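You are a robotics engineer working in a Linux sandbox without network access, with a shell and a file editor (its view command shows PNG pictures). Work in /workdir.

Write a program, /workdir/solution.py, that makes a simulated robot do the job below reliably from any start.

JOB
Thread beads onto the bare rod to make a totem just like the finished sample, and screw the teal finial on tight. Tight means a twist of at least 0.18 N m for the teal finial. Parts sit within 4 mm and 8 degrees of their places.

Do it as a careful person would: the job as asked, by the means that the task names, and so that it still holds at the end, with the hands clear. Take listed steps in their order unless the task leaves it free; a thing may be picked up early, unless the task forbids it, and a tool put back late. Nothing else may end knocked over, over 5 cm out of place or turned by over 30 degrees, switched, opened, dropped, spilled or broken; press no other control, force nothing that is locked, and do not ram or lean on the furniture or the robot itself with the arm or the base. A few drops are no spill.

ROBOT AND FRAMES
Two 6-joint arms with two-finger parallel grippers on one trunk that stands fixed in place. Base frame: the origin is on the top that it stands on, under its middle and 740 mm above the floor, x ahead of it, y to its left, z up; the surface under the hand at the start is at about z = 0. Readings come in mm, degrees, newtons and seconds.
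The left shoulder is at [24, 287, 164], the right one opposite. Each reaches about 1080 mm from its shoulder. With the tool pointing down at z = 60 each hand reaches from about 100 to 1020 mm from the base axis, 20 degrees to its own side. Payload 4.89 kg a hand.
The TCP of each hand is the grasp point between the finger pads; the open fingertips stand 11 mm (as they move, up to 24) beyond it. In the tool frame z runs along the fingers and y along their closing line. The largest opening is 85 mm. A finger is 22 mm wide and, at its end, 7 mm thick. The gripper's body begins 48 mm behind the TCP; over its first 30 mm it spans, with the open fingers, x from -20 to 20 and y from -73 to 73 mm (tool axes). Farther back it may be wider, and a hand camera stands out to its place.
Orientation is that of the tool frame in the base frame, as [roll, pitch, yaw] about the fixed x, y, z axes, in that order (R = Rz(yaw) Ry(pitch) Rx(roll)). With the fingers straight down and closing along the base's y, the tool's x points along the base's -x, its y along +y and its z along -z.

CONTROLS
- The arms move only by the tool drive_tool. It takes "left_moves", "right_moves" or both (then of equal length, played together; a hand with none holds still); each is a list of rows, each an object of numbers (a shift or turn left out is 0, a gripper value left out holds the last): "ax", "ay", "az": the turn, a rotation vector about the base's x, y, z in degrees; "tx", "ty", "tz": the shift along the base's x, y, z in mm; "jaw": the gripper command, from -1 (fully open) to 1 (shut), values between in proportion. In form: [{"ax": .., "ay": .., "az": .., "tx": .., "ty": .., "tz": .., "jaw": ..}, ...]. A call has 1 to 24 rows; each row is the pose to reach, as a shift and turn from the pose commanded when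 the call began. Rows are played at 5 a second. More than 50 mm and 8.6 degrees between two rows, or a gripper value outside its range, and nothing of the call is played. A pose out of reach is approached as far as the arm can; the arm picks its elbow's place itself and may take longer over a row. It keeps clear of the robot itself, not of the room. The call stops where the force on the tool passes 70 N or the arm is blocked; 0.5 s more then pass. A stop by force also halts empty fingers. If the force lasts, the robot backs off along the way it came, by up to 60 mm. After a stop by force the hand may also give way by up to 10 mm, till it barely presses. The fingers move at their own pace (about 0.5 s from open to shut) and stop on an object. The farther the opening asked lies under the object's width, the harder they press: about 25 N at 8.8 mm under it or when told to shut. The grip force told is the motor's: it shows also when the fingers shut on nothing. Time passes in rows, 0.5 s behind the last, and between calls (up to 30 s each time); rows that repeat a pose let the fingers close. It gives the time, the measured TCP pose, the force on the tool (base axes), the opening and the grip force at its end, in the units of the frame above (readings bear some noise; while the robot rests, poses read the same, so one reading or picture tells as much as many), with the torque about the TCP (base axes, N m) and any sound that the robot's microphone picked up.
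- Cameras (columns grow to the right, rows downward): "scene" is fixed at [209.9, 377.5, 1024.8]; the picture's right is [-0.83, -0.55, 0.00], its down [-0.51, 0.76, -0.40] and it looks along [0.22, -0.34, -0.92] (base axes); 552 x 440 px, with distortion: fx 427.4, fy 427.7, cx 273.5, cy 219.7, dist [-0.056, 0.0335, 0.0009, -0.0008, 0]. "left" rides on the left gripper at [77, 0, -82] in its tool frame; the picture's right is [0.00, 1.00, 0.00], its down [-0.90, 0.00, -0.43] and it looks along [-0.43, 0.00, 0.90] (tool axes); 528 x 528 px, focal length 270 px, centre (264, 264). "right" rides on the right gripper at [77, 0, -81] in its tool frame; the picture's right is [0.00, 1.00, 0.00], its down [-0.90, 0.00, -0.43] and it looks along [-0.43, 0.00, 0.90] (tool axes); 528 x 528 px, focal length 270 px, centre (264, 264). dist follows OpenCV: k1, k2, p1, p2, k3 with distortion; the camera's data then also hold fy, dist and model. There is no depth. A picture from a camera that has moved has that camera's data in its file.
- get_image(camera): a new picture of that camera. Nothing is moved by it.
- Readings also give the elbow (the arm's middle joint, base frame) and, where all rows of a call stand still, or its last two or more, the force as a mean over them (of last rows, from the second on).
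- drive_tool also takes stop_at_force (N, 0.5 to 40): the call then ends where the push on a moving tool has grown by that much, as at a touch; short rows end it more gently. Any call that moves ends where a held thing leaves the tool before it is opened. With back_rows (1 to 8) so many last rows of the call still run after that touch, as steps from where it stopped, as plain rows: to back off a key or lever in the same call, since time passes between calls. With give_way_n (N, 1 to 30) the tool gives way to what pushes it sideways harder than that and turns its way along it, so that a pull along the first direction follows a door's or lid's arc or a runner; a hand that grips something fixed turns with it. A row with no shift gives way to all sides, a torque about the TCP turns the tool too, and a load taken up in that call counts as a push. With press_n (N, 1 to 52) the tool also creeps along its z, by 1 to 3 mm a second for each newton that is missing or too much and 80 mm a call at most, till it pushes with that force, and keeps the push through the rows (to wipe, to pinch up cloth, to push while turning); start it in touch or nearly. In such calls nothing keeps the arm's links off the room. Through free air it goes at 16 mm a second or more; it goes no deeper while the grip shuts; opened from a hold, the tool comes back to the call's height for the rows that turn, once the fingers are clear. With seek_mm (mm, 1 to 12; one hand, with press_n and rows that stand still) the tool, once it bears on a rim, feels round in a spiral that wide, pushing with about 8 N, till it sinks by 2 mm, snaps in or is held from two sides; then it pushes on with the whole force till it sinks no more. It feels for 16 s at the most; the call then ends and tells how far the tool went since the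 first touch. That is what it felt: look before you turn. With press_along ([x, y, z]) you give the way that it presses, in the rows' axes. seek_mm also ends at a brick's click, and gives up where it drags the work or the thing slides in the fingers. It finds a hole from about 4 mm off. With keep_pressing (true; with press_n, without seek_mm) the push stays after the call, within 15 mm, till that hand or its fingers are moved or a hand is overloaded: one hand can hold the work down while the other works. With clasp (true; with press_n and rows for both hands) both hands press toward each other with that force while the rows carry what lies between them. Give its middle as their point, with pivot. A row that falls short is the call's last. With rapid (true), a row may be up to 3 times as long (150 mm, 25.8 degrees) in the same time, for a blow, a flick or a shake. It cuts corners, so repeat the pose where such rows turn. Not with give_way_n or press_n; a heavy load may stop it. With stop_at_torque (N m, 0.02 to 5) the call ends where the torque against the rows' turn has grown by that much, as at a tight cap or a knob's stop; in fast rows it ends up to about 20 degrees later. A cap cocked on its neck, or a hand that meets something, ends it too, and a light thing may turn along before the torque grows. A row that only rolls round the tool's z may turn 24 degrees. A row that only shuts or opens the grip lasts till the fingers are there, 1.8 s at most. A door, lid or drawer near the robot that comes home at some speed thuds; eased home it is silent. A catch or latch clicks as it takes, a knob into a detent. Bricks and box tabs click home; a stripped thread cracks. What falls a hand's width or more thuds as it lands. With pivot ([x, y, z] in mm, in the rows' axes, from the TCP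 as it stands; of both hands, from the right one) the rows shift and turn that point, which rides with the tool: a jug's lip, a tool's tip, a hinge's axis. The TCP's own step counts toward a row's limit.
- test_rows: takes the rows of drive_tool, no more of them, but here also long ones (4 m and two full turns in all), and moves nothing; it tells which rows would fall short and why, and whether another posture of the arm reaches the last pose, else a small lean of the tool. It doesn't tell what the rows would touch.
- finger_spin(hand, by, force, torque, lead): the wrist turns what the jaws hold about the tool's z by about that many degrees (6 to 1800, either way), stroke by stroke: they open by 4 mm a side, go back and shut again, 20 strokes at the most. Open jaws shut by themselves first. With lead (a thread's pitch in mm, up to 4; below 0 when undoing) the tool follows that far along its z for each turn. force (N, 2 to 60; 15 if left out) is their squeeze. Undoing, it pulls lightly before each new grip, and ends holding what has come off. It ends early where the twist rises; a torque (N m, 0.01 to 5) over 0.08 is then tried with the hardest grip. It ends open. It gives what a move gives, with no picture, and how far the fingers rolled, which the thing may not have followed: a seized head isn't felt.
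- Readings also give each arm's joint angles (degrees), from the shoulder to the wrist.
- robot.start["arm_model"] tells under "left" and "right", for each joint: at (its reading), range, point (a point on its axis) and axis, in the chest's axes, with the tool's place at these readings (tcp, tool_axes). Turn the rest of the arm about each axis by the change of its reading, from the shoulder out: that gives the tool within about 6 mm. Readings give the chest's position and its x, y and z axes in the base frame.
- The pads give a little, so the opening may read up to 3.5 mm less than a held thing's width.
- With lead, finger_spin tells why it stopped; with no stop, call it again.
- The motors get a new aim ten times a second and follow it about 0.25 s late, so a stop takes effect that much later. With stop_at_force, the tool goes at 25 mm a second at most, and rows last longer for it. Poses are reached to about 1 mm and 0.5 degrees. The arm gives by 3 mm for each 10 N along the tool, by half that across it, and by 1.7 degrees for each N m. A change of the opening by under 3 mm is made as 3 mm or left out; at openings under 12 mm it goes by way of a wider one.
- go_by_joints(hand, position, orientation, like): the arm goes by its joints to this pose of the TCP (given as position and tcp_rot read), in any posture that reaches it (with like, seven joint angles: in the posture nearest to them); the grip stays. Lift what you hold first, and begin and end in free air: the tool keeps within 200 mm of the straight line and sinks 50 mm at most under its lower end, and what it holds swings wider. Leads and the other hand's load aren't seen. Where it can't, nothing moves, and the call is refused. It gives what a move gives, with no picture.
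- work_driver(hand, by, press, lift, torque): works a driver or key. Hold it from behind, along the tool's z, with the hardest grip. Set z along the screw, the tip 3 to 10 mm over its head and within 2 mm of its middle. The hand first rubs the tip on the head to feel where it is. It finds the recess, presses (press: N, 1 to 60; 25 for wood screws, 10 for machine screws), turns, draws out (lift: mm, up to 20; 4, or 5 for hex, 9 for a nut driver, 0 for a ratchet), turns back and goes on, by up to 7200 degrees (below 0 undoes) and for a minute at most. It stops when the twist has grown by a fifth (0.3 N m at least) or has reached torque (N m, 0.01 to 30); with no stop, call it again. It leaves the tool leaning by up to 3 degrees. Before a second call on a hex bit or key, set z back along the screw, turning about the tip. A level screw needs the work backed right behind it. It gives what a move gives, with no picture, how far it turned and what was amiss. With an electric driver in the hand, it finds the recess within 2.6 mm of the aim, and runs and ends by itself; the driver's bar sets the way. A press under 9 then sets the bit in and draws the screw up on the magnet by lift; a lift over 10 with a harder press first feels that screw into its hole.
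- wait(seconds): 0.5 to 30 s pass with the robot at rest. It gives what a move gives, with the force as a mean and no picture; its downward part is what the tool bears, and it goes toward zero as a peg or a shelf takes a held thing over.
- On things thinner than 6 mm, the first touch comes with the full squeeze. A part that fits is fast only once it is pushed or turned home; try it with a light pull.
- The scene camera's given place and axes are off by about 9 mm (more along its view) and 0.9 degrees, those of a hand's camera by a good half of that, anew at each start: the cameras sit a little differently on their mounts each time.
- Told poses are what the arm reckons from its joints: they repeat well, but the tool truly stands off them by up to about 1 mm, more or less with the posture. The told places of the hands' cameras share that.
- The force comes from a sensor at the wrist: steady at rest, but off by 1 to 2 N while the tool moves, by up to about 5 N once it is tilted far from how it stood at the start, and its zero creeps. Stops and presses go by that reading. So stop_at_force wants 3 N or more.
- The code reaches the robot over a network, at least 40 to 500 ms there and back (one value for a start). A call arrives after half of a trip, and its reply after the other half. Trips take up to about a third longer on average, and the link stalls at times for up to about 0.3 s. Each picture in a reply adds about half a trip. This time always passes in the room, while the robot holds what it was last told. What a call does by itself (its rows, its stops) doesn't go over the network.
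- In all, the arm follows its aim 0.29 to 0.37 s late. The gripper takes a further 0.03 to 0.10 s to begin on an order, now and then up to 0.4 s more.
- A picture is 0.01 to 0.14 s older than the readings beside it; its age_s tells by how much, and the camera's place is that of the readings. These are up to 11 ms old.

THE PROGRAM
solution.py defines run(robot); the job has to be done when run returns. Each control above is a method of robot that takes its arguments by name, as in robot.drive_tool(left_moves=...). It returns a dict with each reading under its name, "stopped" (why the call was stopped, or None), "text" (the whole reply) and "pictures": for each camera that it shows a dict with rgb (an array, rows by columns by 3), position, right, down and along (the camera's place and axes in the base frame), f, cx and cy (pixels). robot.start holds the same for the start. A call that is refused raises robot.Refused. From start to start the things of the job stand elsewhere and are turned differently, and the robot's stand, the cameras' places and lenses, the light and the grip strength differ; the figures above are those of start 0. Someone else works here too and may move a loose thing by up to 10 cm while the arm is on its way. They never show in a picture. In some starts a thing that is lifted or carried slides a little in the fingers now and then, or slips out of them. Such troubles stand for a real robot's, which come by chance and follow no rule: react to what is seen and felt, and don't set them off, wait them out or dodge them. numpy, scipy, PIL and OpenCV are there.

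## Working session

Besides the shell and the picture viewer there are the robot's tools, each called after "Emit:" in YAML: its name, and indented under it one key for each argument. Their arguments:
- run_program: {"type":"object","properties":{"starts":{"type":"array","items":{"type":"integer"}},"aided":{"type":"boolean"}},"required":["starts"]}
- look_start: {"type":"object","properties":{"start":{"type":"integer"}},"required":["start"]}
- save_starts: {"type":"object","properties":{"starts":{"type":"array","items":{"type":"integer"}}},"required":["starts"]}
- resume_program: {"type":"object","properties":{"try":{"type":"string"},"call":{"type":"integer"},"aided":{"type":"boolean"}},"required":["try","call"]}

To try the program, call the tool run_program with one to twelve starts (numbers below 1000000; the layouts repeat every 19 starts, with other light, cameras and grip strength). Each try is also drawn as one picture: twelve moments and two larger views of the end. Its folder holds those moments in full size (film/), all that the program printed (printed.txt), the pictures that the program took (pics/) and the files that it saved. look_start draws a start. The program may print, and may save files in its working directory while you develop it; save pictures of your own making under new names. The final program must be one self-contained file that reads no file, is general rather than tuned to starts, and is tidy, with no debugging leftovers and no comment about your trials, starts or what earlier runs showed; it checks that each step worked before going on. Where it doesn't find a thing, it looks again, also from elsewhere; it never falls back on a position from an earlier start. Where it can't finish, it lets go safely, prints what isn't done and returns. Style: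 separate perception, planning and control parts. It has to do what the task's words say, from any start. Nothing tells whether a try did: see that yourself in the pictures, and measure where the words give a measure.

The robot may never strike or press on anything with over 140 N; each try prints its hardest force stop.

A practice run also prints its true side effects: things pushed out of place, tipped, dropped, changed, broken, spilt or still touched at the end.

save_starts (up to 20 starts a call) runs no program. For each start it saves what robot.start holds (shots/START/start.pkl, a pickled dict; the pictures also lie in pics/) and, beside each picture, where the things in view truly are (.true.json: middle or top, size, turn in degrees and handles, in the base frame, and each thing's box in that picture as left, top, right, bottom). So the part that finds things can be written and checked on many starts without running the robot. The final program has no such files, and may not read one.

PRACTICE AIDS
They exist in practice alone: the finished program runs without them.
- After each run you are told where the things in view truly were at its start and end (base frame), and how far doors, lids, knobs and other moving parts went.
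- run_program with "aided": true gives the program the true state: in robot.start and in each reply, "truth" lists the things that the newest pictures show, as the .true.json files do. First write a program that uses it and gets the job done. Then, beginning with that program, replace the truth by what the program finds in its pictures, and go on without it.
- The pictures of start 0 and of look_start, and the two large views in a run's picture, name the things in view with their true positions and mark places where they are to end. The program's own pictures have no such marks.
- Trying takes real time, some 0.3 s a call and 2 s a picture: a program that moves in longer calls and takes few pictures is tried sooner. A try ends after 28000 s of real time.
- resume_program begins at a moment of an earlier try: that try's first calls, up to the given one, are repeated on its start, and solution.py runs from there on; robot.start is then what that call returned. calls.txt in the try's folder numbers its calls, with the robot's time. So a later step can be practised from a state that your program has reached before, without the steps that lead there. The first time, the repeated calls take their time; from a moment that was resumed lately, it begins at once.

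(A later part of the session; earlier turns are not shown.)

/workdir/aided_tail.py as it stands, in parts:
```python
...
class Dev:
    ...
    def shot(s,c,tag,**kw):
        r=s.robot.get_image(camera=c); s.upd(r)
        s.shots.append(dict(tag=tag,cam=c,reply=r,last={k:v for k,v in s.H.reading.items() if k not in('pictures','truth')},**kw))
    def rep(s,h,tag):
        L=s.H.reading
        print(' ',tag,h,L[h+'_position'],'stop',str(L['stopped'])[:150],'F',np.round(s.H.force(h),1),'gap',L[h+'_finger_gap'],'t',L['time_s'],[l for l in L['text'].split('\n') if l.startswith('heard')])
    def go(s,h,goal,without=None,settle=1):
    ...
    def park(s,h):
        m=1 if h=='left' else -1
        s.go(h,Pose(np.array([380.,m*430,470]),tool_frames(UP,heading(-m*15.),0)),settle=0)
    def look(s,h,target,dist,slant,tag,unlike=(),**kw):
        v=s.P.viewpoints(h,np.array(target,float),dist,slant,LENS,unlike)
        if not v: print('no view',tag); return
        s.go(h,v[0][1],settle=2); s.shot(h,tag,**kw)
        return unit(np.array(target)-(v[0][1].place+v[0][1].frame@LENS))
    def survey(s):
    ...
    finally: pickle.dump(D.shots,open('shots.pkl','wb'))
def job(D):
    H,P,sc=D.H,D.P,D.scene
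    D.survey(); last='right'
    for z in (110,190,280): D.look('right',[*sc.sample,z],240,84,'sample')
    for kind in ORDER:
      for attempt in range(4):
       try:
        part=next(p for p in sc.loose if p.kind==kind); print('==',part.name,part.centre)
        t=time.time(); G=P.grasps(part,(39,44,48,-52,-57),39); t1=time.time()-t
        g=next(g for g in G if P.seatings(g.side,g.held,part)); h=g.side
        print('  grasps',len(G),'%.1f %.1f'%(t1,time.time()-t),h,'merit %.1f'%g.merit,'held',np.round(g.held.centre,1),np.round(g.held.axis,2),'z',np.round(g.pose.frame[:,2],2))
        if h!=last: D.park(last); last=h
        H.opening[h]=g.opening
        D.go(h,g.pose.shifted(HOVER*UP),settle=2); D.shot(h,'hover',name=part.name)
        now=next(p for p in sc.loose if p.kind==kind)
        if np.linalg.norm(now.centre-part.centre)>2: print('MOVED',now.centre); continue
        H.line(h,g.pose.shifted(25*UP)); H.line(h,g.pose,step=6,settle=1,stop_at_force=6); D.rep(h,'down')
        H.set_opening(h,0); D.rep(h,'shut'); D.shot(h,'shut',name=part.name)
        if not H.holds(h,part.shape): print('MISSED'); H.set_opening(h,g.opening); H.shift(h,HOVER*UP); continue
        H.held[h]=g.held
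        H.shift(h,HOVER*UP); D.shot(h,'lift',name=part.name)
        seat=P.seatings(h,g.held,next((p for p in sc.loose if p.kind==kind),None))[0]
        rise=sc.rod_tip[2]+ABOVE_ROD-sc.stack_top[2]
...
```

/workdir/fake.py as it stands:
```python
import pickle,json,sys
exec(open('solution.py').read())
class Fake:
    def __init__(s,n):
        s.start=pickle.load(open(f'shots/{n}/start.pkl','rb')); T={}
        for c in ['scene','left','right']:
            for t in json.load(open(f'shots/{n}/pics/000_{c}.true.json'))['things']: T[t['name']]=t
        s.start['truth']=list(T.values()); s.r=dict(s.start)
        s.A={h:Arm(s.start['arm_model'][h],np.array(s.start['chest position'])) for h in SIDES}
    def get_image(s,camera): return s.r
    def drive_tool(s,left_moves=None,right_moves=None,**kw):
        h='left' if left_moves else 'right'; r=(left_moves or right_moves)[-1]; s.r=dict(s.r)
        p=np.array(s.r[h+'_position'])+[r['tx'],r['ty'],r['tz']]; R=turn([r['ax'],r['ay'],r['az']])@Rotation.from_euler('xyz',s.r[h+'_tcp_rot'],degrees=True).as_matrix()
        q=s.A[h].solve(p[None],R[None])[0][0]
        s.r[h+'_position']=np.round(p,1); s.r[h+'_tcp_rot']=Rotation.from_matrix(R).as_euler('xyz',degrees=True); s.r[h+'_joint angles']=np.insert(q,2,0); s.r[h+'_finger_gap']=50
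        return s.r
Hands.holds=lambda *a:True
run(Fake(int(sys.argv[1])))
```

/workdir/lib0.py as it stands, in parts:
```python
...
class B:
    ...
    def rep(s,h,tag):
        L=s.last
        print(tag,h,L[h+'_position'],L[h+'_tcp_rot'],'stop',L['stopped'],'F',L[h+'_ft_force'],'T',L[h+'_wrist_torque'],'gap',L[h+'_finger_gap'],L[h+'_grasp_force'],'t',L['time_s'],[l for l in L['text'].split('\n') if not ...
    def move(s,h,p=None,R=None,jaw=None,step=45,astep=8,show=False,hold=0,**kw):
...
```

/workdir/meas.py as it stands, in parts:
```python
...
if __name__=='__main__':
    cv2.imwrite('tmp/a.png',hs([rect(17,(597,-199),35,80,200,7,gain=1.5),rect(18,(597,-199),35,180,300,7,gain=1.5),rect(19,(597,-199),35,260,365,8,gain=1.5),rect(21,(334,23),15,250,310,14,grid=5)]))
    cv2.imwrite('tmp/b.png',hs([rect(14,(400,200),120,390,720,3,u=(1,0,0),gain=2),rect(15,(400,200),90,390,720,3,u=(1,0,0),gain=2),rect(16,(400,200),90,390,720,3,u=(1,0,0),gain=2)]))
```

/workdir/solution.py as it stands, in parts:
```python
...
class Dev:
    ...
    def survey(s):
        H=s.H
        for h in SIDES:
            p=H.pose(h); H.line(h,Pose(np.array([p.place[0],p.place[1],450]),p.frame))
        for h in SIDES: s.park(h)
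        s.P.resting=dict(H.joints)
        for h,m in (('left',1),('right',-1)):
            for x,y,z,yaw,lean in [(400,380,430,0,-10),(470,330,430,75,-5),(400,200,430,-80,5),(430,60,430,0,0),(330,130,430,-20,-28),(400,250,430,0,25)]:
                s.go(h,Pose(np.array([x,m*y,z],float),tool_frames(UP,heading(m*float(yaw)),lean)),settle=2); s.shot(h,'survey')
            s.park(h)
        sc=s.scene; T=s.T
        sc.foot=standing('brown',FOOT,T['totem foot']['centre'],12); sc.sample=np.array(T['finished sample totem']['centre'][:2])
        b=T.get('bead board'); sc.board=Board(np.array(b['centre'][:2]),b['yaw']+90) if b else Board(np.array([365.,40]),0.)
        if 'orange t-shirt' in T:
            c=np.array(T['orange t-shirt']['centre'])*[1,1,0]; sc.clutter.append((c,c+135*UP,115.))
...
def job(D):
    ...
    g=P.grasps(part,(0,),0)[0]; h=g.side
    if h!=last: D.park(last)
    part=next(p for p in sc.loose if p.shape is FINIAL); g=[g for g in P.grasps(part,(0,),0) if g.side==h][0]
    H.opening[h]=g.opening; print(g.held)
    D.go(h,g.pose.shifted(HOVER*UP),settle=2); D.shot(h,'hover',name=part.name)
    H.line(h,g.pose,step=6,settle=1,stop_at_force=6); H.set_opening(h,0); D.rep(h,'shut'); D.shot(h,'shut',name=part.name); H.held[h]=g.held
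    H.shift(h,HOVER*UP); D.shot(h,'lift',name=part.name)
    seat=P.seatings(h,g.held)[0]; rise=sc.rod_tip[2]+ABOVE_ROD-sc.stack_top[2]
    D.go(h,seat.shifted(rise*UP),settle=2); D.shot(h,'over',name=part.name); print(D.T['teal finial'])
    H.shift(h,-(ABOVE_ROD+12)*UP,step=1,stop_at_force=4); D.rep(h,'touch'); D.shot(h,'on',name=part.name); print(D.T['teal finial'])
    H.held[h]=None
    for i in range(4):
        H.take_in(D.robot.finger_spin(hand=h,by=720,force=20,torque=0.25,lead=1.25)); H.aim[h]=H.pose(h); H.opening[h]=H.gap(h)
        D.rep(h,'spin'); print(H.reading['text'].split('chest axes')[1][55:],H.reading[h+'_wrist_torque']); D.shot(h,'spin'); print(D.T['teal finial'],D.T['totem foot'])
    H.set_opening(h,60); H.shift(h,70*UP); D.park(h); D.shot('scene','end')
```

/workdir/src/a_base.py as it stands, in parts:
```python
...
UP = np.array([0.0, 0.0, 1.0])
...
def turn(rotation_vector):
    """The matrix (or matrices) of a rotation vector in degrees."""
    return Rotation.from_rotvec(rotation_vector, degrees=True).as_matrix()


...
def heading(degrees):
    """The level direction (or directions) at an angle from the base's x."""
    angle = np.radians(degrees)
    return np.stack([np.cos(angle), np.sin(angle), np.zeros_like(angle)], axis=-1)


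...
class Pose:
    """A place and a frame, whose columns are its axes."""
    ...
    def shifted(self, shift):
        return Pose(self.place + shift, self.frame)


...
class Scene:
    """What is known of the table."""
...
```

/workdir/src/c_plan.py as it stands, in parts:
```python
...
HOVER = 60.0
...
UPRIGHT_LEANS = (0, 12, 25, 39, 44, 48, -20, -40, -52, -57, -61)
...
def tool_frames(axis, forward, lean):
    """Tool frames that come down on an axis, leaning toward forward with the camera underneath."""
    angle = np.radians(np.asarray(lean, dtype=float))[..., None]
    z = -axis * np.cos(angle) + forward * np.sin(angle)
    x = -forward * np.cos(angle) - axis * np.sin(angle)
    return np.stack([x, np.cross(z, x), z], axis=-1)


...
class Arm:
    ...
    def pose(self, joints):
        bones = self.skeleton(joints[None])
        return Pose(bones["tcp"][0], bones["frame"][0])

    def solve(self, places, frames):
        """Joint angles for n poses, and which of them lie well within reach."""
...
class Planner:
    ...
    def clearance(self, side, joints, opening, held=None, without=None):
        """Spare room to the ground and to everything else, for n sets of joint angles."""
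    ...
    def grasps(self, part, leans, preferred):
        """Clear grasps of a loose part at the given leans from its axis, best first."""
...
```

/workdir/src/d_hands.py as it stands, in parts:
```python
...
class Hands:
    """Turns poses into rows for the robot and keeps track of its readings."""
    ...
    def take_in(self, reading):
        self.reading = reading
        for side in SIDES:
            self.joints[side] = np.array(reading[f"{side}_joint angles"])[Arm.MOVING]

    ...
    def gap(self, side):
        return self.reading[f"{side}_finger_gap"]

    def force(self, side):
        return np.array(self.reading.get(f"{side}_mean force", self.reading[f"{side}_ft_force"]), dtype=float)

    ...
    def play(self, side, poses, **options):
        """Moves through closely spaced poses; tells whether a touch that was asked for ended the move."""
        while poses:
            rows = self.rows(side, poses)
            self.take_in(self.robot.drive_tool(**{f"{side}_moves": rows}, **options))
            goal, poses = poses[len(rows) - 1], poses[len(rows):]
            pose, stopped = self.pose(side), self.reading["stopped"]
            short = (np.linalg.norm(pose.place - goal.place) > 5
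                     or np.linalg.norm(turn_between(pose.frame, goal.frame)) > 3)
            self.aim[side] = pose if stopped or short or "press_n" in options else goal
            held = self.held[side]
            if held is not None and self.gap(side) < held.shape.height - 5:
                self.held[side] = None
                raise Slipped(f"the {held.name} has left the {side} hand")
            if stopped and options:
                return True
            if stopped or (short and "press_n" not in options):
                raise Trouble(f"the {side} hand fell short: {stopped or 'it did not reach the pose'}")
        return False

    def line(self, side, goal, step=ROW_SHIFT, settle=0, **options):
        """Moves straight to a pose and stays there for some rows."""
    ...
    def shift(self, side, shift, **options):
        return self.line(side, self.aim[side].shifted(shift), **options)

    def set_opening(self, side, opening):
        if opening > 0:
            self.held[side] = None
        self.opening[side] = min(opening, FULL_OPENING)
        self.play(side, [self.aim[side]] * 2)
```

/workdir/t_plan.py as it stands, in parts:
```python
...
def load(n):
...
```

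```bash
cd /workdir && tail -8 runs/007_start23/calls.txt | cut -c1-200; grep -E "insert|seek|SLIP|MOVED|MISSED|over " runs/007_start*/printed.txt | cut -c20-140 | head -60; python3 - <<'E'
import pickle
st=pickle.load(open('shots/4/start.pkl','rb')); print(st.keys()); print(st['arm_model']['right']['point'][0], st['chest position'])
E
```

```text
241 447.7 s drive_tool
242 447.8 s get_image
243 450.6 s drive_tool
244 450.7 s get_image
245 453.9 s drive_tool
246 455.8 s drive_tool
247 455.8 s get_image
248 456.9 s drive_tool
inted.txt:  over [364.0, 73.0, 312.0] 0 [365.0, 74.0, 155.0]
inted.txt:  insert left [368.3, 76.7, 305.5] stop stopped in row 10 (left hand): the force on the tool changed by as much
inted.txt:  seek left [368.4, 76.8, 225.5] stop None F [-0.6  1.1 -3.7] gap 56.5 t 90.5 []
inted.txt:  over [364.0, 73.0, 312.0] 0 [365.0, 74.0, 155.0]
inted.txt:  insert left [369.7, 77.6, 307.7] stop None F [-0.6  1.1 -3.1] gap 39.6 t 116.3 []
inted.txt:  over [365.0, 76.0, 317.0] 0 [365.0, 74.0, 155.0]
inted.txt:  insert right [365.0, 65.8, 308.5] stop stopped in row 10 (right hand): the force on the tool changed by as mu
inted.txt:  seek right [364.8, 65.8, 229.2] stop None F [-0.6 -0.3  0.3] gap 29.9 t 164.6 []
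inted.txt:  over [365.0, 75.0, 317.0] 0 [365.0, 74.0, 155.0]
inted.txt:  insert right [361.2, 63.7, 293.1] stop None F [ 0.3 -0.6 -1.9] gap 49.3 t 197.4 []
inted.txt:MOVED [429. 375.  26.]
inted.txt:  over [366.0, 74.0, 319.0] 0 [365.0, 74.0, 155.0]
inted.txt:  insert left [371.1, 78.4, 293.4] stop None F [-1.5  1.3 -3.6] gap 38.5 t 236.3 []
inted.txt:  over [365.0, 74.0, 313.0] 0 [365.0, 74.0, 155.0]
inted.txt:  insert left [369.0, 76.3, 304.2] stop None F [-0.7  1.  -3.9] gap 56.2 t 263.8 []
inted.txt:  over [364.0, 74.0, 312.0] 0 [365.0, 74.0, 155.0]
inted.txt:  insert left [369.8, 78.3, 307.6] stop None F [-0.6  0.8 -3.2] gap 40.0 t 289.5 []
inted.txt:  over [365.0, 73.0, 317.0] 0 [365.0, 74.0, 155.0]
inted.txt:  insert right [365.5, 65.2, 297.8] stop None F [-0.6 -0.3  0.2] gap 30.2 t 321.5 []
inted.txt:  over [364.0, 74.0, 317.0] 0 [365.0, 74.0, 155.0]
inted.txt:  insert left [369.4, 77.6, 295.9] stop None F [-0.9  0.8 -3.5] gap 48.2 t 352.5 []
inted.txt:  over [364.0, 75.0, 319.0] 1 [365.0, 74.0, 155.0]
inted.txt:  insert right [371.7, 70.6, 293.7] stop None F [-1.2  0.1  2.5] gap 38.2 t 383.9 []
inted.txt:  over [365.0, 73.0, 312.0] 0 [365.0, 74.0, 155.0]
inted.txt:  insert left [368.3, 77.2, 304.1] stop None F [-0.4  0.7 -4. ] gap 56.2 t 413.1 []
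inted.txt:  over [365.0, 73.0, 312.0] 0 [365.0, 74.0, 155.0]
inted.txt:  insert right [365.1, 67.3, 307.3] stop None F [-0.3 -0.3  0.2] gap 40.0 t 441.3 []
inted.txt:  over [324.0, 122.0, 313.0] 0 [324.0, 122.0, 155.0]
inted.txt:  insert left [327.9, 124.4, 304.1] stop None F [-0.3  1.  -0.2] gap 55.4 t 95.5 []
inted.txt:  over [323.0, 121.0, 312.0] 0 [324.0, 122.0, 155.0]
inted.txt:  insert left [329.0, 125.9, 307.6] stop None F [-0.3  0.8  0.5] gap 40.2 t 128.3 []
inted.txt:  over [323.0, 121.0, 317.0] 0 [324.0, 122.0, 155.0]
inted.txt:  insert left [330.2, 127.5, 298.7] stop None F [0.2 0.9 0.1] gap 30.0 t 163.0 []
inted.txt:  over [324.0, 122.0, 317.0] 0 [324.0, 122.0, 155.0]
inted.txt:  insert right [329.2, 119.1, 296.4] stop None F [-0.9  1.4  1.2] gap 49.5 t 203.8 []
inted.txt:MOVED [243. 463.  26.]
inted.txt:  over [324.0, 122.0, 319.0] 0 [324.0, 122.0, 155.0]
inted.txt:  insert left [327.5, 129.1, 292.7] stop None F [-0.4  0.9 -0.2] gap 38.2 t 254.2 []
inted.txt:  over [324.0, 122.0, 312.0] 0 [324.0, 122.0, 155.0]
inted.txt:  insert left [326.1, 125.9, 304.4] stop None F [-0.4  1.1 -0.2] gap 56.6 t 284.2 []
inted.txt:  over [323.0, 121.0, 312.0] 0 [324.0, 122.0, 155.0]
inted.txt:  insert left [328.3, 127.6, 306.9] stop None F [-0.5  1.1  0.1] gap 38.6 t 312.4 []
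inted.txt:  over [324.0, 122.0, 317.0] 1 [324.0, 122.0, 155.0]
inted.txt:  insert left [330.0, 127.4, 298.1] stop None F [-0.3  1.5  0.4] gap 30.4 t 341.5 []
inted.txt:  over [323.0, 122.0, 317.0] 0 [324.0, 122.0, 155.0]
inted.txt:  insert left [322.9, 116.4, 296.6] stop None F [ 0.3  2.1 -0.4] gap 48.4 t 377.5 []
inted.txt:  over [324.0, 123.0, 319.0] 0 [324.0, 122.0, 155.0]
inted.txt:  insert right [325.3, 114.8, 293.2] stop None F [-0.9 -0.6  1.7] gap 38.2 t 413.5 []
inted.txt:  over [323.0, 122.0, 312.0] 0 [324.0, 122.0, 155.0]
inted.txt:  insert right [328.0, 119.4, 304.1] stop None F [-1.2  1.5  1.5] gap 56.9 t 438.1 []
inted.txt:  over [324.0, 122.0, 312.0] 0 [324.0, 122.0, 155.0]
inted.txt:  insert right [330.0, 118.5, 307.1] stop None F [-1.1  1.1  1.7] gap 39.8 t 465.3 []
dict_keys(['stopped', 'text', 'time_s', 'left_position', 'left_tcp_rot', 'left_ft_force', 'left_wrist_torque', 'left_finger_gap', 'left_grasp_force', 'left_joint angles', 'left_elbow', 'right_position', 'right_tcp_rot', 'right_ft_force', 'right_wrist_torque', 'right_finger_gap', 'right_grasp_force', 'right_joint angles', 'right_elbow', 'chest position', 'chest axes', 'pictures', 'arm_model'])
[60.0, -420.0, 0.0] [0.1, 0.0, 163.8]
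```

```bash
cd /workdir && sed -i 's/self.gap(side) < held.shape.height - 5/self.gap(side) < min(held.shape.height, 2 * held.shape.radius) - 5/' src/d_hands.py && cat > fin_tail.py <<'E'


def run(robot):
    H=Hands(robot); h='right'; H.opening[h]=0
    def rep(tag):
        L=H.reading; r=robot.get_image(camera=h); T={t['name']:t for t in r['truth']}
        f=T.get('teal finial',{}); g=T.get('totem foot',{})
        print(tag,L[h+'_position'],L[h+'_tcp_rot'],'F',np.round(H.force(h),1),'T',L[h+'_wrist_torque'],'gap',L[h+'_finger_gap'],'t',L['time_s'],'|',f.get('centre'),f.get('yaw'),f.get('tilt'),g.get('centre'),g.get('yaw'))
        print('    ',str(L['stopped'])[:200],[l for l in L['text'].split('\n') if not l.startswith(('left','right','chest','time'))])
    p=H.aim[h]
    H.line(h,Pose(np.array([*p.place[:2],345]),p.frame))
    H.line(h,Pose(np.array([365.3,74,345]),p.frame),settle=1); H.line(h,Pose(np.array([365.3,74,331]),p.frame),settle=2); rep('over')
    H.shift(h,-14*UP,step=1,stop_at_force=4); rep('touch')
    for i in range(5):
        H.take_in(robot.finger_spin(hand=h,by=720,force=20,torque=0.25,lead=1.25)); H.aim[h]=H.pose(h); H.opening[h]=H.gap(h); rep('spin')
    H.set_opening(h,60); H.shift(h,70*UP); rep('end')
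E
cat src/a_base.py src/c_plan.py src/d_hands.py fin_tail.py > solution.py
```

```text
(no output)
```

Emit:
resume_program:
  try: "007_start23"
  call: 248
  aided: true

```text
start 23: the program ran to its end; ended at 649 s after 19 calls; force stops 0; side effects: none; picture: runs/008_start23/film.png
truly, at the start (base frame, mm): totem foot middle [365.0, 74.0, 155.0], turned -90.0 degrees; blue disc bead middle [507.0, 261.0, 20.0], turned -63.0 degrees; white ring bead middle [486.0, 11.0, 19.0], turned -164.0 degrees; red drum bead middle [269.0, 28.0, 24.0], turned -178.0 degrees; green cone bead middle [172.0, -262.0, 12.0], turned 154.0 degrees; yellow ball bead middle [496.0, 377.0, 26.0], turned 34.0 degrees; white disc bead middle [378.0, -53.0, 20.0], turned -90.0 degrees; black ring bead middle [468.0, 188.0, 19.0], turned 101.0 degrees; green drum bead middle [458.0, -77.0, 24.0], turned -35.0 degrees; orange cone bead middle [365.0, 289.0, 24.0], turned -90.0 degrees; blue ball bead middle [299.0, -32.0, 26.0], turned -63.0 degrees; yellow disc bead middle [339.0, 203.0, 20.0], turned 149.0 degrees; red ring bead middle [503.0, -198.0, 19.0], turned -94.0 degrees; teal finial middle [365.0, -141.0, 36.0], turned 90.0 degrees; finished sample totem middle [634.0, -122.0, 177.0], turned -67.0 degrees
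truly, at the end (base frame, mm): totem foot middle [365.0, 74.0, 155.0], turned -90.0 degrees; blue disc bead middle [365.0, 73.0, 51.0], turned -93.0 degrees; white ring bead middle [365.0, 73.0, 66.0], turned -165.0 degrees; green cone bead middle [365.0, 75.0, 109.0], turned 23.0 degrees; yellow ball bead middle [366.0, 74.0, 135.0], turned 0.0 degrees; white disc bead middle [365.0, 74.0, 156.0], turned -71.0 degrees; black ring bead middle [365.0, 74.0, 171.0], turned 90.0 degrees; green drum bead middle [366.0, 74.0, 190.0], turned -25.0 degrees; orange cone bead middle [365.0, 74.0, 213.0], turned -101.0 degrees; yellow disc bead middle [365.0, 74.0, 261.0], turned 139.0 degrees; red ring bead middle [365.0, 74.0, 275.0], turned -74.0 degrees; teal finial middle [365.0, 74.0, 306.0], turned 17.0 degrees; bead board middle [365.0, 74.0, 6.0], turned -90.0 degrees; green ball bead middle [265.0, 289.0, 26.0], turned -90.0 degrees; blue drum bead middle [265.0, -141.0, 24.0], turned -90.0 degrees
over [365.0, 74.3, 331.6] [179.9, 0.2, -100.1] F [-0.1  0.1 -0.3] T [-0.04, 0.01, 0.01] gap 32.4 t 461.9 | [365.0, 75.0, 328.0] 86.0 0 [365.0, 74.0, 155.0] -90.0
     None []
touch [365.2, 74.4, 317.8] [179.9, 0.2, -100.1] F [-0.1 -0.5 -0.1] T [-0.01, 0.02, 0.01] gap 32.4 t 465.4 | [365.0, 75.0, 315.0] 86.0 0 [365.0, 74.0, 155.0] -90.0
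     None []
spin [364.8, 74.3, 314.8] [-179.7, 0.0, 80.3] F [ 0.2 -0.2  0.1] T [0.03, 0.01, 0.0] gap 47.9 t 508.2 | [365.0, 74.0, 311.0] 86.0 0 [365.0, 74.0, 155.0] -90.0
     None ['fingers rolled: 720.0', 'strokes: 5']
spin [364.8, 74.4, 312.6] [179.6, 0.0, 80.1] F [ 0.5 -0.1  0.7] T [0.01, 0.02, 0.01] gap 47.9 t 558.3 | [365.0, 74.0, 309.0] 85.0 0 [365.0, 74.0, 155.0] -90.0
     None ['fingers rolled: 720.0', 'strokes: 5']
spin [365.1, 74.4, 310.5] [179.7, -0.1, 80.3] F [0.1 0.3 0.4] T [-0.03, 0.03, 0.0] gap 47.9 t 609.5 | [365.0, 74.0, 306.0] 84.0 0 [365.0, 74.0, 155.0] -90.0
     None ['fingers rolled: 720.0', 'strokes: 5']
spin [364.7, 73.6, 310.7] [-179.0, -0.2, -93.1] F [ 0.1 -0.4 -0.1] T [0.01, -0.03, -0.02] gap 47.5 t 634.2 | [365.0, 74.0, 306.0] 29.0 0 [365.0, 74.0, 155.0] -90.0
     the twist at the wrist rose to the torque asked for ['fingers rolled: 36.0', 'strokes: 2', 'stopped: the twist at the wrist rose to the torque asked for']
spin [364.6, 73.7, 311.0] [-179.1, -0.2, -103.9] F [ 0.4  0.  -0.2] T [-0.04, 0.03, -0.02] gap 49.0 t 646.8 | [365.0, 74.0, 306.0] 17.0 0 [365.0, 74.0, 155.0] -90.0
     the twist at the wrist rose to the torque asked for ['fingers rolled: 1.0', 'strokes: 2', 'stopped: the twist at the wrist rose to the torque asked for']
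end [364.5, 73.7, 381.3] [-179.1, -0.2, -103.9] F [ 0.7  0.1 -0.2] T [-0.02, 0.1, -0.01] gap 60.8 t 649.2 | [365.0, 74.0, 306.0] 17.0 0 [365.0, 74.0, 155.0] -90.0
     None []
```

```bash
cd /workdir && tail -20 runs/008_start23/calls.txt | tr '\n' ';' ; python3 - <<'E'
s=open('fin_tail.py').read()
a=s.index("    p=H.aim[h]")
s=s[:a]+'''    H.opening[h]=H.gap(h)
    H.set_opening(h,0); rep('shut')
    for i in range(26):
        p=H.aim[h]; H.play(h,[Pose(p.place-0.02*UP,turn(-6*UP)@p.frame)]*3); rep('t%d'%i)
'''
s=s.replace("        print('    ',str","        if L['stopped'] or 'heard' in L['text']: print('    ',str").replace("L[h+'_position'],L[h+'_tcp_rot'],'F',np.round(H.force(h),1),","L[h+'_tcp_rot'][2],").replace("'gap',L[h+'_finger_gap'],'t',L['time_s'],","L[h+'_grasp_force'],")
open('fin_tail2.py','w').write(s)
E
cat src/a_base.py src/c_plan.py src/d_hands.py fin_tail2.py > solution.py
```

```text
248 456.9 s drive_tool;249 458.8 s drive_tool;250 460.6 s drive_tool;251 461.9 s drive_tool;252 461.9 s get_image;253 465.4 s drive_tool;254 465.5 s get_image;255 508.2 s finger_spin;256 508.2 s get_image;257 558.3 s finger_spin;258 558.4 s get_image;259 609.5 s finger_spin;260 609.5 s get_image;261 634.2 s finger_spin;262 634.3 s get_image;263 646.8 s finger_spin;264 646.9 s get_image;265 648.1 s drive_tool;266 649.2 s drive_tool;267 649.3 s get_image;
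```

Emit:
resume_program:
  try: "008_start23"
  call: 260
  aided: true

```text
start 23: the program crashed; ended at 617 s after 13 calls; force stops 0; side effects: totem finial is still touched; picture: runs/009_start23/film.png
truly, at the start (base frame, mm): totem foot middle [365.0, 74.0, 155.0], turned -90.0 degrees; blue disc bead middle [507.0, 261.0, 20.0], turned -63.0 degrees; white ring bead middle [486.0, 11.0, 19.0], turned -164.0 degrees; red drum bead middle [269.0, 28.0, 24.0], turned -178.0 degrees; green cone bead middle [172.0, -262.0, 12.0], turned 154.0 degrees; yellow ball bead middle [496.0, 377.0, 26.0], turned 34.0 degrees; white disc bead middle [378.0, -53.0, 20.0], turned -90.0 degrees; black ring bead middle [468.0, 188.0, 19.0], turned 101.0 degrees; green drum bead middle [458.0, -77.0, 24.0], turned -35.0 degrees; orange cone bead middle [365.0, 289.0, 24.0], turned -90.0 degrees; blue ball bead middle [299.0, -32.0, 26.0], turned -63.0 degrees; yellow disc bead middle [339.0, 203.0, 20.0], turned 149.0 degrees; red ring bead middle [503.0, -198.0, 19.0], turned -94.0 degrees; teal finial middle [365.0, -141.0, 36.0], turned 90.0 degrees; finished sample totem middle [634.0, -122.0, 177.0], turned -67.0 degrees
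truly, at the end (base frame, mm): totem foot middle [365.0, 74.0, 155.0], turned -90.0 degrees; blue disc bead middle [365.0, 73.0, 51.0], turned -93.0 degrees; white ring bead middle [364.0, 73.0, 66.0], turned -165.0 degrees; red drum bead middle [365.0, 76.0, 85.0], turned 156.0 degrees; green cone bead middle [365.0, 75.0, 109.0], turned 23.0 degrees; yellow ball bead middle [366.0, 74.0, 135.0], turned -1.0 degrees; white disc bead middle [365.0, 74.0, 156.0], turned -71.0 degrees; black ring bead middle [365.0, 74.0, 171.0], turned 90.0 degrees; green drum bead middle [366.0, 74.0, 190.0], turned -25.0 degrees; orange cone bead middle [364.0, 74.0, 214.0], turned -101.0 degrees; blue ball bead middle [364.0, 75.0, 240.0], turned -66.0 degrees; yellow disc bead middle [365.0, 74.0, 261.0], turned 139.0 degrees; red ring bead middle [365.0, 74.0, 276.0], turned -75.0 degrees; teal finial middle [365.0, 74.0, 306.0], turned 53.0 degrees; bead board middle [365.0, 74.0, 6.0], turned -90.0 degrees; green ball bead middle [265.0, 289.0, 26.0], turned -90.0 degrees
shut 79.8 T [-0.04, 0.07, 0.01] 33.5 | [365.0, 74.0, 306.0] 82.0 0 [365.0, 74.0, 155.0] -90.0
t0 74.4 T [-0.02, 0.09, 0.14] 33.9 | [365.0, 74.0, 306.0] 77.0 0 [365.0, 74.0, 155.0] -90.0
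t1 68.1 T [-0.11, 0.05, 0.13] 33.4 | [365.0, 74.0, 306.0] 70.0 0 [365.0, 74.0, 155.0] -90.0
t2 62.3 T [-0.02, 0.06, 0.14] 33.6 | [365.0, 74.0, 306.0] 65.0 0 [365.0, 74.0, 155.0] -90.0
t3 56.2 T [-0.06, 0.09, 0.15] 34.0 | [365.0, 74.0, 306.0] 59.0 0 [365.0, 74.0, 155.0] -90.0
t4 50.4 T [-0.06, 0.08, 0.21] 34.0 | [365.0, 74.0, 306.0] 53.0 0 [365.0, 74.0, 155.0] -90.0
Traceback (most recent call last):
  File "solution.py", line 755, in run
    p=H.aim[h]; H.play(h,[Pose(p.place-0.02*UP,turn(-6*UP)@p.frame)]*3); rep('t%d'%i)
                ~~~~~~^^^^^^^^^^^^^^^^^^^^^^^^^^^^^^^^^^^^^^^^^^^^^^^^^
  File "solution.py", line 721, in play
    raise Trouble(f"the {side} hand fell short: {stopped or 'it did not reach the pose'}")
<run_path>.Trouble: the right hand fell short: it did not reach the pose
```

```bash
cd /workdir && python3 - <<'E'
s=open('fin_tail2.py').read()
s=s.replace("    H.set_opening(h,0); rep('shut')","    print(H.joints[h]); p=H.aim[h]; H.line(h,Pose(p.place,turn(170*UP)@p.frame),settle=2); print(H.joints[h])\n    H.set_opening(h,0); rep('shut')").replace("range(26)","range(22)")
open('fin_tail2.py','w').write(s)
E
cat src/a_base.py src/c_plan.py src/d_hands.py fin_tail2.py > solution.py; python3 -c "
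import pickle
st=pickle.load(open('shots/4/start.pkl','rb')); print(st['arm_model']['right']['range'])"
```

```text
[[-170.0, 170.0], [-95.0, 112.0], [0.0, 0.0], [2.0, 164.0], [-66.0, 273.0], [-170.0, 170.0], [-175.0, 175.0]]
```

Emit:
resume_program:
  try: "008_start23"
  call: 260
  aided: true

```text
start 23: the program ran to its end; ended at 645 s after 48 calls; force stops 0; side effects: totem finial is still touched; picture: runs/010_start23/film.png
truly, at the start (base frame, mm): totem foot middle [365.0, 74.0, 155.0], turned -90.0 degrees; blue disc bead middle [507.0, 261.0, 20.0], turned -63.0 degrees; white ring bead middle [486.0, 11.0, 19.0], turned -164.0 degrees; red drum bead middle [269.0, 28.0, 24.0], turned -178.0 degrees; green cone bead middle [172.0, -262.0, 12.0], turned 154.0 degrees; yellow ball bead middle [496.0, 377.0, 26.0], turned 34.0 degrees; white disc bead middle [378.0, -53.0, 20.0], turned -90.0 degrees; black ring bead middle [468.0, 188.0, 19.0], turned 101.0 degrees; green drum bead middle [458.0, -77.0, 24.0], turned -35.0 degrees; orange cone bead middle [365.0, 289.0, 24.0], turned -90.0 degrees; blue ball bead middle [299.0, -32.0, 26.0], turned -63.0 degrees; yellow disc bead middle [339.0, 203.0, 20.0], turned 149.0 degrees; red ring bead middle [503.0, -198.0, 19.0], turned -94.0 degrees; teal finial middle [365.0, -141.0, 36.0], turned 90.0 degrees; finished sample totem middle [634.0, -122.0, 177.0], turned -67.0 degrees
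truly, at the end (base frame, mm): totem foot middle [365.0, 74.0, 155.0], turned -91.0 degrees; blue disc bead middle [365.0, 73.0, 51.0], turned -94.0 degrees; white ring bead middle [365.0, 73.0, 66.0], turned -166.0 degrees; red drum bead middle [365.0, 76.0, 85.0], turned 155.0 degrees; green cone bead middle [365.0, 75.0, 109.0], turned 22.0 degrees; yellow ball bead middle [366.0, 74.0, 134.0], turned -2.0 degrees; white disc bead middle [365.0, 74.0, 156.0], turned -73.0 degrees; black ring bead middle [365.0, 74.0, 170.0], turned 88.0 degrees; green drum bead middle [366.0, 74.0, 189.0], turned -27.0 degrees; orange cone bead middle [365.0, 74.0, 213.0], turned -103.0 degrees; blue ball bead middle [364.0, 75.0, 239.0], turned -68.0 degrees; yellow disc bead middle [365.0, 74.0, 261.0], turned 137.0 degrees; red ring bead middle [365.0, 74.0, 275.0], turned -77.0 degrees; teal finial middle [365.0, 74.0, 306.0], turned -28.0 degrees; bead board middle [365.0, 74.0, 6.0], turned -90.0 degrees; green ball bead middle [265.0, 289.0, 26.0], turned -90.0 degrees
[ 45.1   9.9  84.8  95.1  90.2 145.3]
[ 44.8  10.3  84.   93.8  89.6 -25.1]
shut -110.1 T [0.01, 0.09, -0.01] 33.9 | [365.0, 74.0, 306.0] 82.0 0 [365.0, 74.0, 155.0] -90.0
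t0 -115.7 T [-0.01, 0.02, 0.15] 33.8 | [365.0, 74.0, 306.0] 77.0 0 [365.0, 74.0, 155.0] -90.0
t1 -121.7 T [-0.04, 0.06, 0.17] 34.1 | [365.0, 74.0, 306.0] 71.0 0 [365.0, 74.0, 155.0] -90.0
t2 -127.6 T [-0.03, 0.07, 0.18] 33.8 | [365.0, 74.0, 306.0] 65.0 0 [365.0, 74.0, 155.0] -90.0
t3 -133.8 T [-0.1, 0.05, 0.16] 33.6 | [365.0, 74.0, 306.0] 58.0 0 [365.0, 74.0, 155.0] -90.0
t4 -139.8 T [-0.03, 0.04, 0.19] 33.9 | [365.0, 74.0, 306.0] 53.0 0 [365.0, 74.0, 155.0] -90.0
t5 -145.8 T [0.01, -0.02, 0.2] 33.4 | [365.0, 74.0, 306.0] 47.0 0 [365.0, 74.0, 155.0] -90.0
t6 -151.6 T [-0.01, 0.07, 0.16] 33.6 | [365.0, 74.0, 306.0] 41.0 0 [365.0, 74.0, 155.0] -90.0
t7 -157.6 T [0.0, 0.0, 0.2] 34.0 | [365.0, 74.0, 306.0] 35.0 0 [365.0, 74.0, 155.0] -90.0
t8 -163.8 T [0.0, 0.06, 0.2] 33.6 | [365.0, 74.0, 306.0] 29.0 0 [365.0, 74.0, 155.0] -90.0
t9 -169.6 T [-0.05, 0.04, 0.19] 34.0 | [365.0, 74.0, 306.0] 23.0 0 [365.0, 74.0, 155.0] -90.0
t10 -175.8 T [-0.06, 0.1, 0.18] 33.4 | [365.0, 74.0, 306.0] 17.0 0 [365.0, 74.0, 155.0] -90.0
t11 178.5 T [0.06, 0.05, 0.2] 34.5 | [365.0, 74.0, 306.0] 11.0 0 [365.0, 74.0, 155.0] -90.0
t12 172.5 T [0.05, 0.01, 0.2] 33.3 | [365.0, 74.0, 306.0] 5.0 0 [365.0, 74.0, 155.0] -90.0
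t13 166.3 T [-0.07, 0.05, 0.27] 34.1 | [365.0, 74.0, 306.0] -1.0 0 [365.0, 74.0, 155.0] -90.0
t14 160.4 T [-0.04, 0.0, 0.26] 33.8 | [365.0, 74.0, 306.0] -7.0 0 [365.0, 74.0, 155.0] -90.0
t15 154.5 T [-0.04, 0.04, 0.24] 34.1 | [365.0, 74.0, 306.0] -13.0 0 [365.0, 74.0, 155.0] -90.0
t16 148.4 T [-0.04, 0.1, 0.27] 33.2 | [365.0, 74.0, 306.0] -19.0 0 [365.0, 74.0, 155.0] -90.0
t17 142.5 T [0.08, 0.06, 0.27] 33.8 | [365.0, 74.0, 306.0] -24.0 0 [365.0, 74.0, 155.0] -90.0
t18 136.8 T [0.0, 0.04, 0.4] 34.2 | [365.0, 74.0, 306.0] -28.0 0 [365.0, 74.0, 155.0] -90.0
t19 130.4 T [0.04, 0.05, 0.29] 33.6 | [365.0, 74.0, 306.0] -28.0 0 [365.0, 74.0, 155.0] -90.0
t20 124.5 T [-0.12, -0.02, 0.23] 33.5 | [365.0, 74.0, 306.0] -28.0 0 [365.0, 74.0, 155.0] -91.0
t21 118.2 T [-0.08, 0.08, 0.23] 33.6 | [365.0, 74.0, 306.0] -28.0 0 [365.0, 74.0, 155.0] -91.0
```

```bash
cd /workdir && cat > t_cov.py <<'E'
from t_plan import *
sc,P=load(4)
LENS=np.array([77.,0,-82]); CAM=np.array([[0,1,0],[-.903,0,-.43],[-.43,0,.903]]).T
def cover(poses):
    gx,gy=np.meshgrid(np.arange(700,-50,-5.),np.arange(700,-700,-5.),indexing='ij'); G=np.stack([gx,gy,gx*0+20],-1); n=0*gx
    sc2=Scene(); P.scene=sc2
    for h,m in (('left',1),('right',-1)):
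        for x,y,z,yaw,lean in poses:
            p=Pose(np.array([x,m*y,z],float),tool_frames(UP,heading(m*float(yaw)),lean))
            q,ok=P.arms[h].solve(p.place[None],p.frame[None]); 
            if h=='left': print((x,y,z,yaw,lean),np.round(q[0]),ok,np.round(P.clearance(h,q,85.)))
            Y=(G-(p.place+p.frame@LENS))@(p.frame@CAM); uv=Y[...,:2]/Y[...,2:]*270.5+263.5
            n+=(Y[...,2]>0)&(uv[...,0]>15)&(uv[...,0]<512)&(uv[...,1]>15)&((uv[...,1]<305)|((abs(uv[...,0]-264)<85)&(uv[...,1]<460)))&(np.linalg.norm(Y,axis=-1)<720)
    return n
A=[(400,380,430,0,-10),(470,330,430,75,-5),(400,200,430,-80,5),(430,60,430,0,0),(330,130,430,-20,-28),(400,250,430,0,25)]
B=[(400,400,430,0,-12),(440,380,430,80,-15),(370,230,430,-85,-12),(330,130,430,-20,-28),(400,30,430,0,-12),(480,200,430,20,-30),(360,220,430,0,12)]
ims=[]
for ps in (A,B):
    n=cover(ps); im=cv2.applyColorMap((np.minimum(n,10)*25).astype(np.uint8),cv2.COLORMAP_JET); im=cv2.resize(im,None,fx=3,fy=3,interpolation=0)
    for x in range(0,701,100):
        for y in range(-600,601,100):
            cv2.putText(im,str(int(n[min((700-x)//5,149),(700-y)//5])),(int((700-y)*.6),int((700-x)*.6)+10),0,.45,(0,0,0),2)
    cv2.rectangle(im,(int(260*.6),int(190*.6)),(int(1040*.6),int(570*.6)),(255,255,255),1); ims.append(im)
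cv2.imwrite('tmp/a.png',np.vstack(ims))
E
python3 t_cov.py
```

```text
(400, 380, 430, 0, -10) [-14. -16.  89.  64.  92. -14.] [ True] [[98.]
 [52.]]
(470, 330, 430, 75, -5) [ -9. -11.  87.  74.  85.  66.] [ True] [[98.]
 [52.]]
(400, 200, 430, -80, 5) [ 11. -15.  91.  78.  85. -69.] [ True] [[98.]
 [52.]]
(430, 60, 430, 0, 0) [29.  2. 76. 78. 90. 29.] [ True] [[98.]
 [53.]]
(330, 130, 430, -20, -28) [26.  2. 73. 47. 87.  5.] [ True] [[98.]
 [50.]]
(400, 250, 430, 0, 25) [  8. -30. 109. 103.  93.   8.] [ True] [[98.]
 [50.]]
(400, 400, 430, 0, -12) [-17. -15.  88.  62.  94. -17.] [ True] [[98.]
 [51.]]
(440, 380, 430, 80, -15) [-23. -15.  90.  66.  77.  56.] [ True] [[98.]
 [51.]]
(370, 230, 430, -85, -12) [ 18. -15.  90.  71. 101. -67.] [ True] [[98.]
 [51.]]
(330, 130, 430, -20, -28) [26.  2. 73. 47. 87.  5.] [ True] [[98.]
 [50.]]
(400, 30, 430, 0, -12) [31.  8. 67. 65. 84. 30.] [ True] [[98.]
 [51.]]
(480, 200, 430, 20, -30) [ 5. 11. 64. 47. 78. 22.] [ True] [[98.]
 [49.]]
(360, 220, 430, 0, 12) [ 14. -26. 101.  87.  93.  14.] [ True] [[98.]
 [51.]]
```

View /workdir/tmp/a.png

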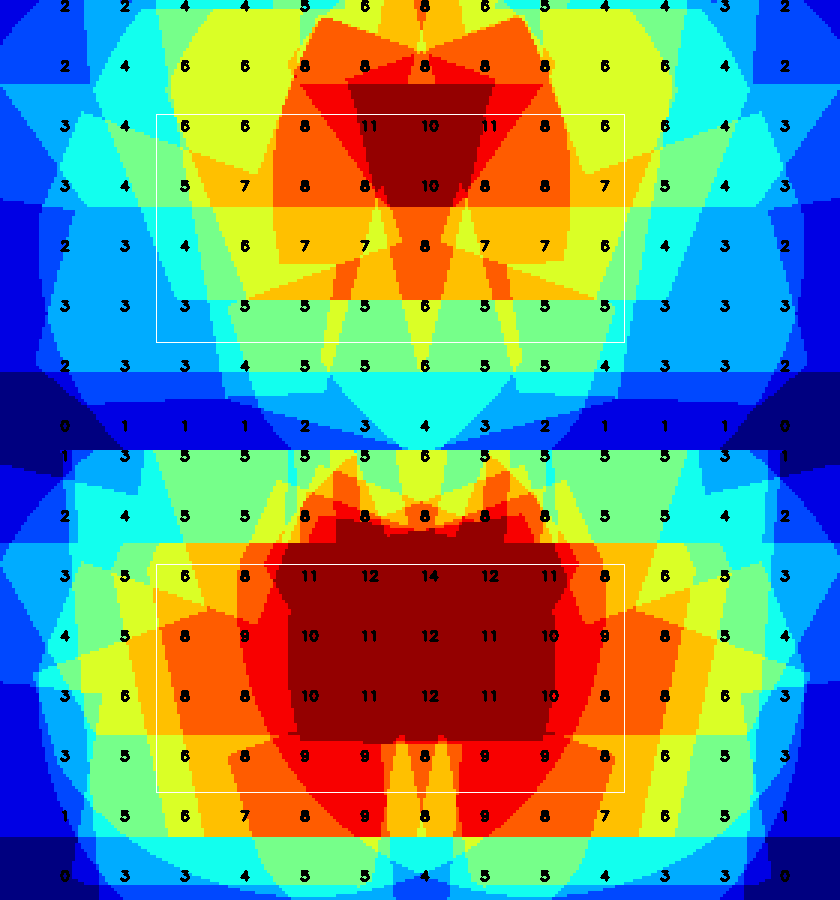

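```bash
cd /workdir && python3 - <<'E'
s=open('aided_tail.py').read()
s=s.replace("[(400,380,430,0,-10),(470,330,430,75,-5),(400,200,430,-80,5),(430,60,430,0,0),(330,130,430,-20,-28),(400,250,430,0,25)]","[(400,400,430,0,-12),(440,380,430,80,-15),(480,200,430,20,-30),(400,30,430,0,-12),(330,130,430,-20,-28),(370,230,430,-85,-12),(360,220,430,0,12)]")
s=s.replace("        print(' ',tag,h","        if 0: print(' ',tag,h")
s=s.replace("s.shots.append(dict(tag=tag,cam=c,","s.shots.append(dict(tag=tag,cam=c,T=dict(s.T),")
a=s.index("def job(D):")
s=s[:a]+'''def job(D):
    H,P,sc=D.H,D.P,D.scene
    D.survey(); last='right'
    for z in (110,190,280): D.look('right',[*sc.sample,z],240,84,'sample')
    for name in [p.name for p in sorted(sc.loose,key=lambda p:p.centre[1])]:
        part=next(p for p in sc.loose if p.name==name)
        G=P.grasps(part,(39,44,48,-52,-57),39) or P.grasps(part,UPRIGHT_LEANS,0)
        if not G: print('no grasp',name,part.centre); continue
        g=G[0]; h=g.side
        if h!=last: D.park(last); last=h
        H.opening[h]=g.opening
        try: D.go(h,g.pose.shifted(HOVER*UP),settle=2); D.shot(h,'hover',name=part.name)
        except NoRoute: print('no route',name)
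    D.park(last)
'''
open('data_tail.py','w').write(s)
E
cat src/a_base.py src/c_plan.py src/d_hands.py data_tail.py > solution.py; cd tmp; python3 ../fake.py 8 | tail -5
```

```text
no grasp blue ball [140.   3.  14.]
no grasp red drum [138.  38.  15.]
```

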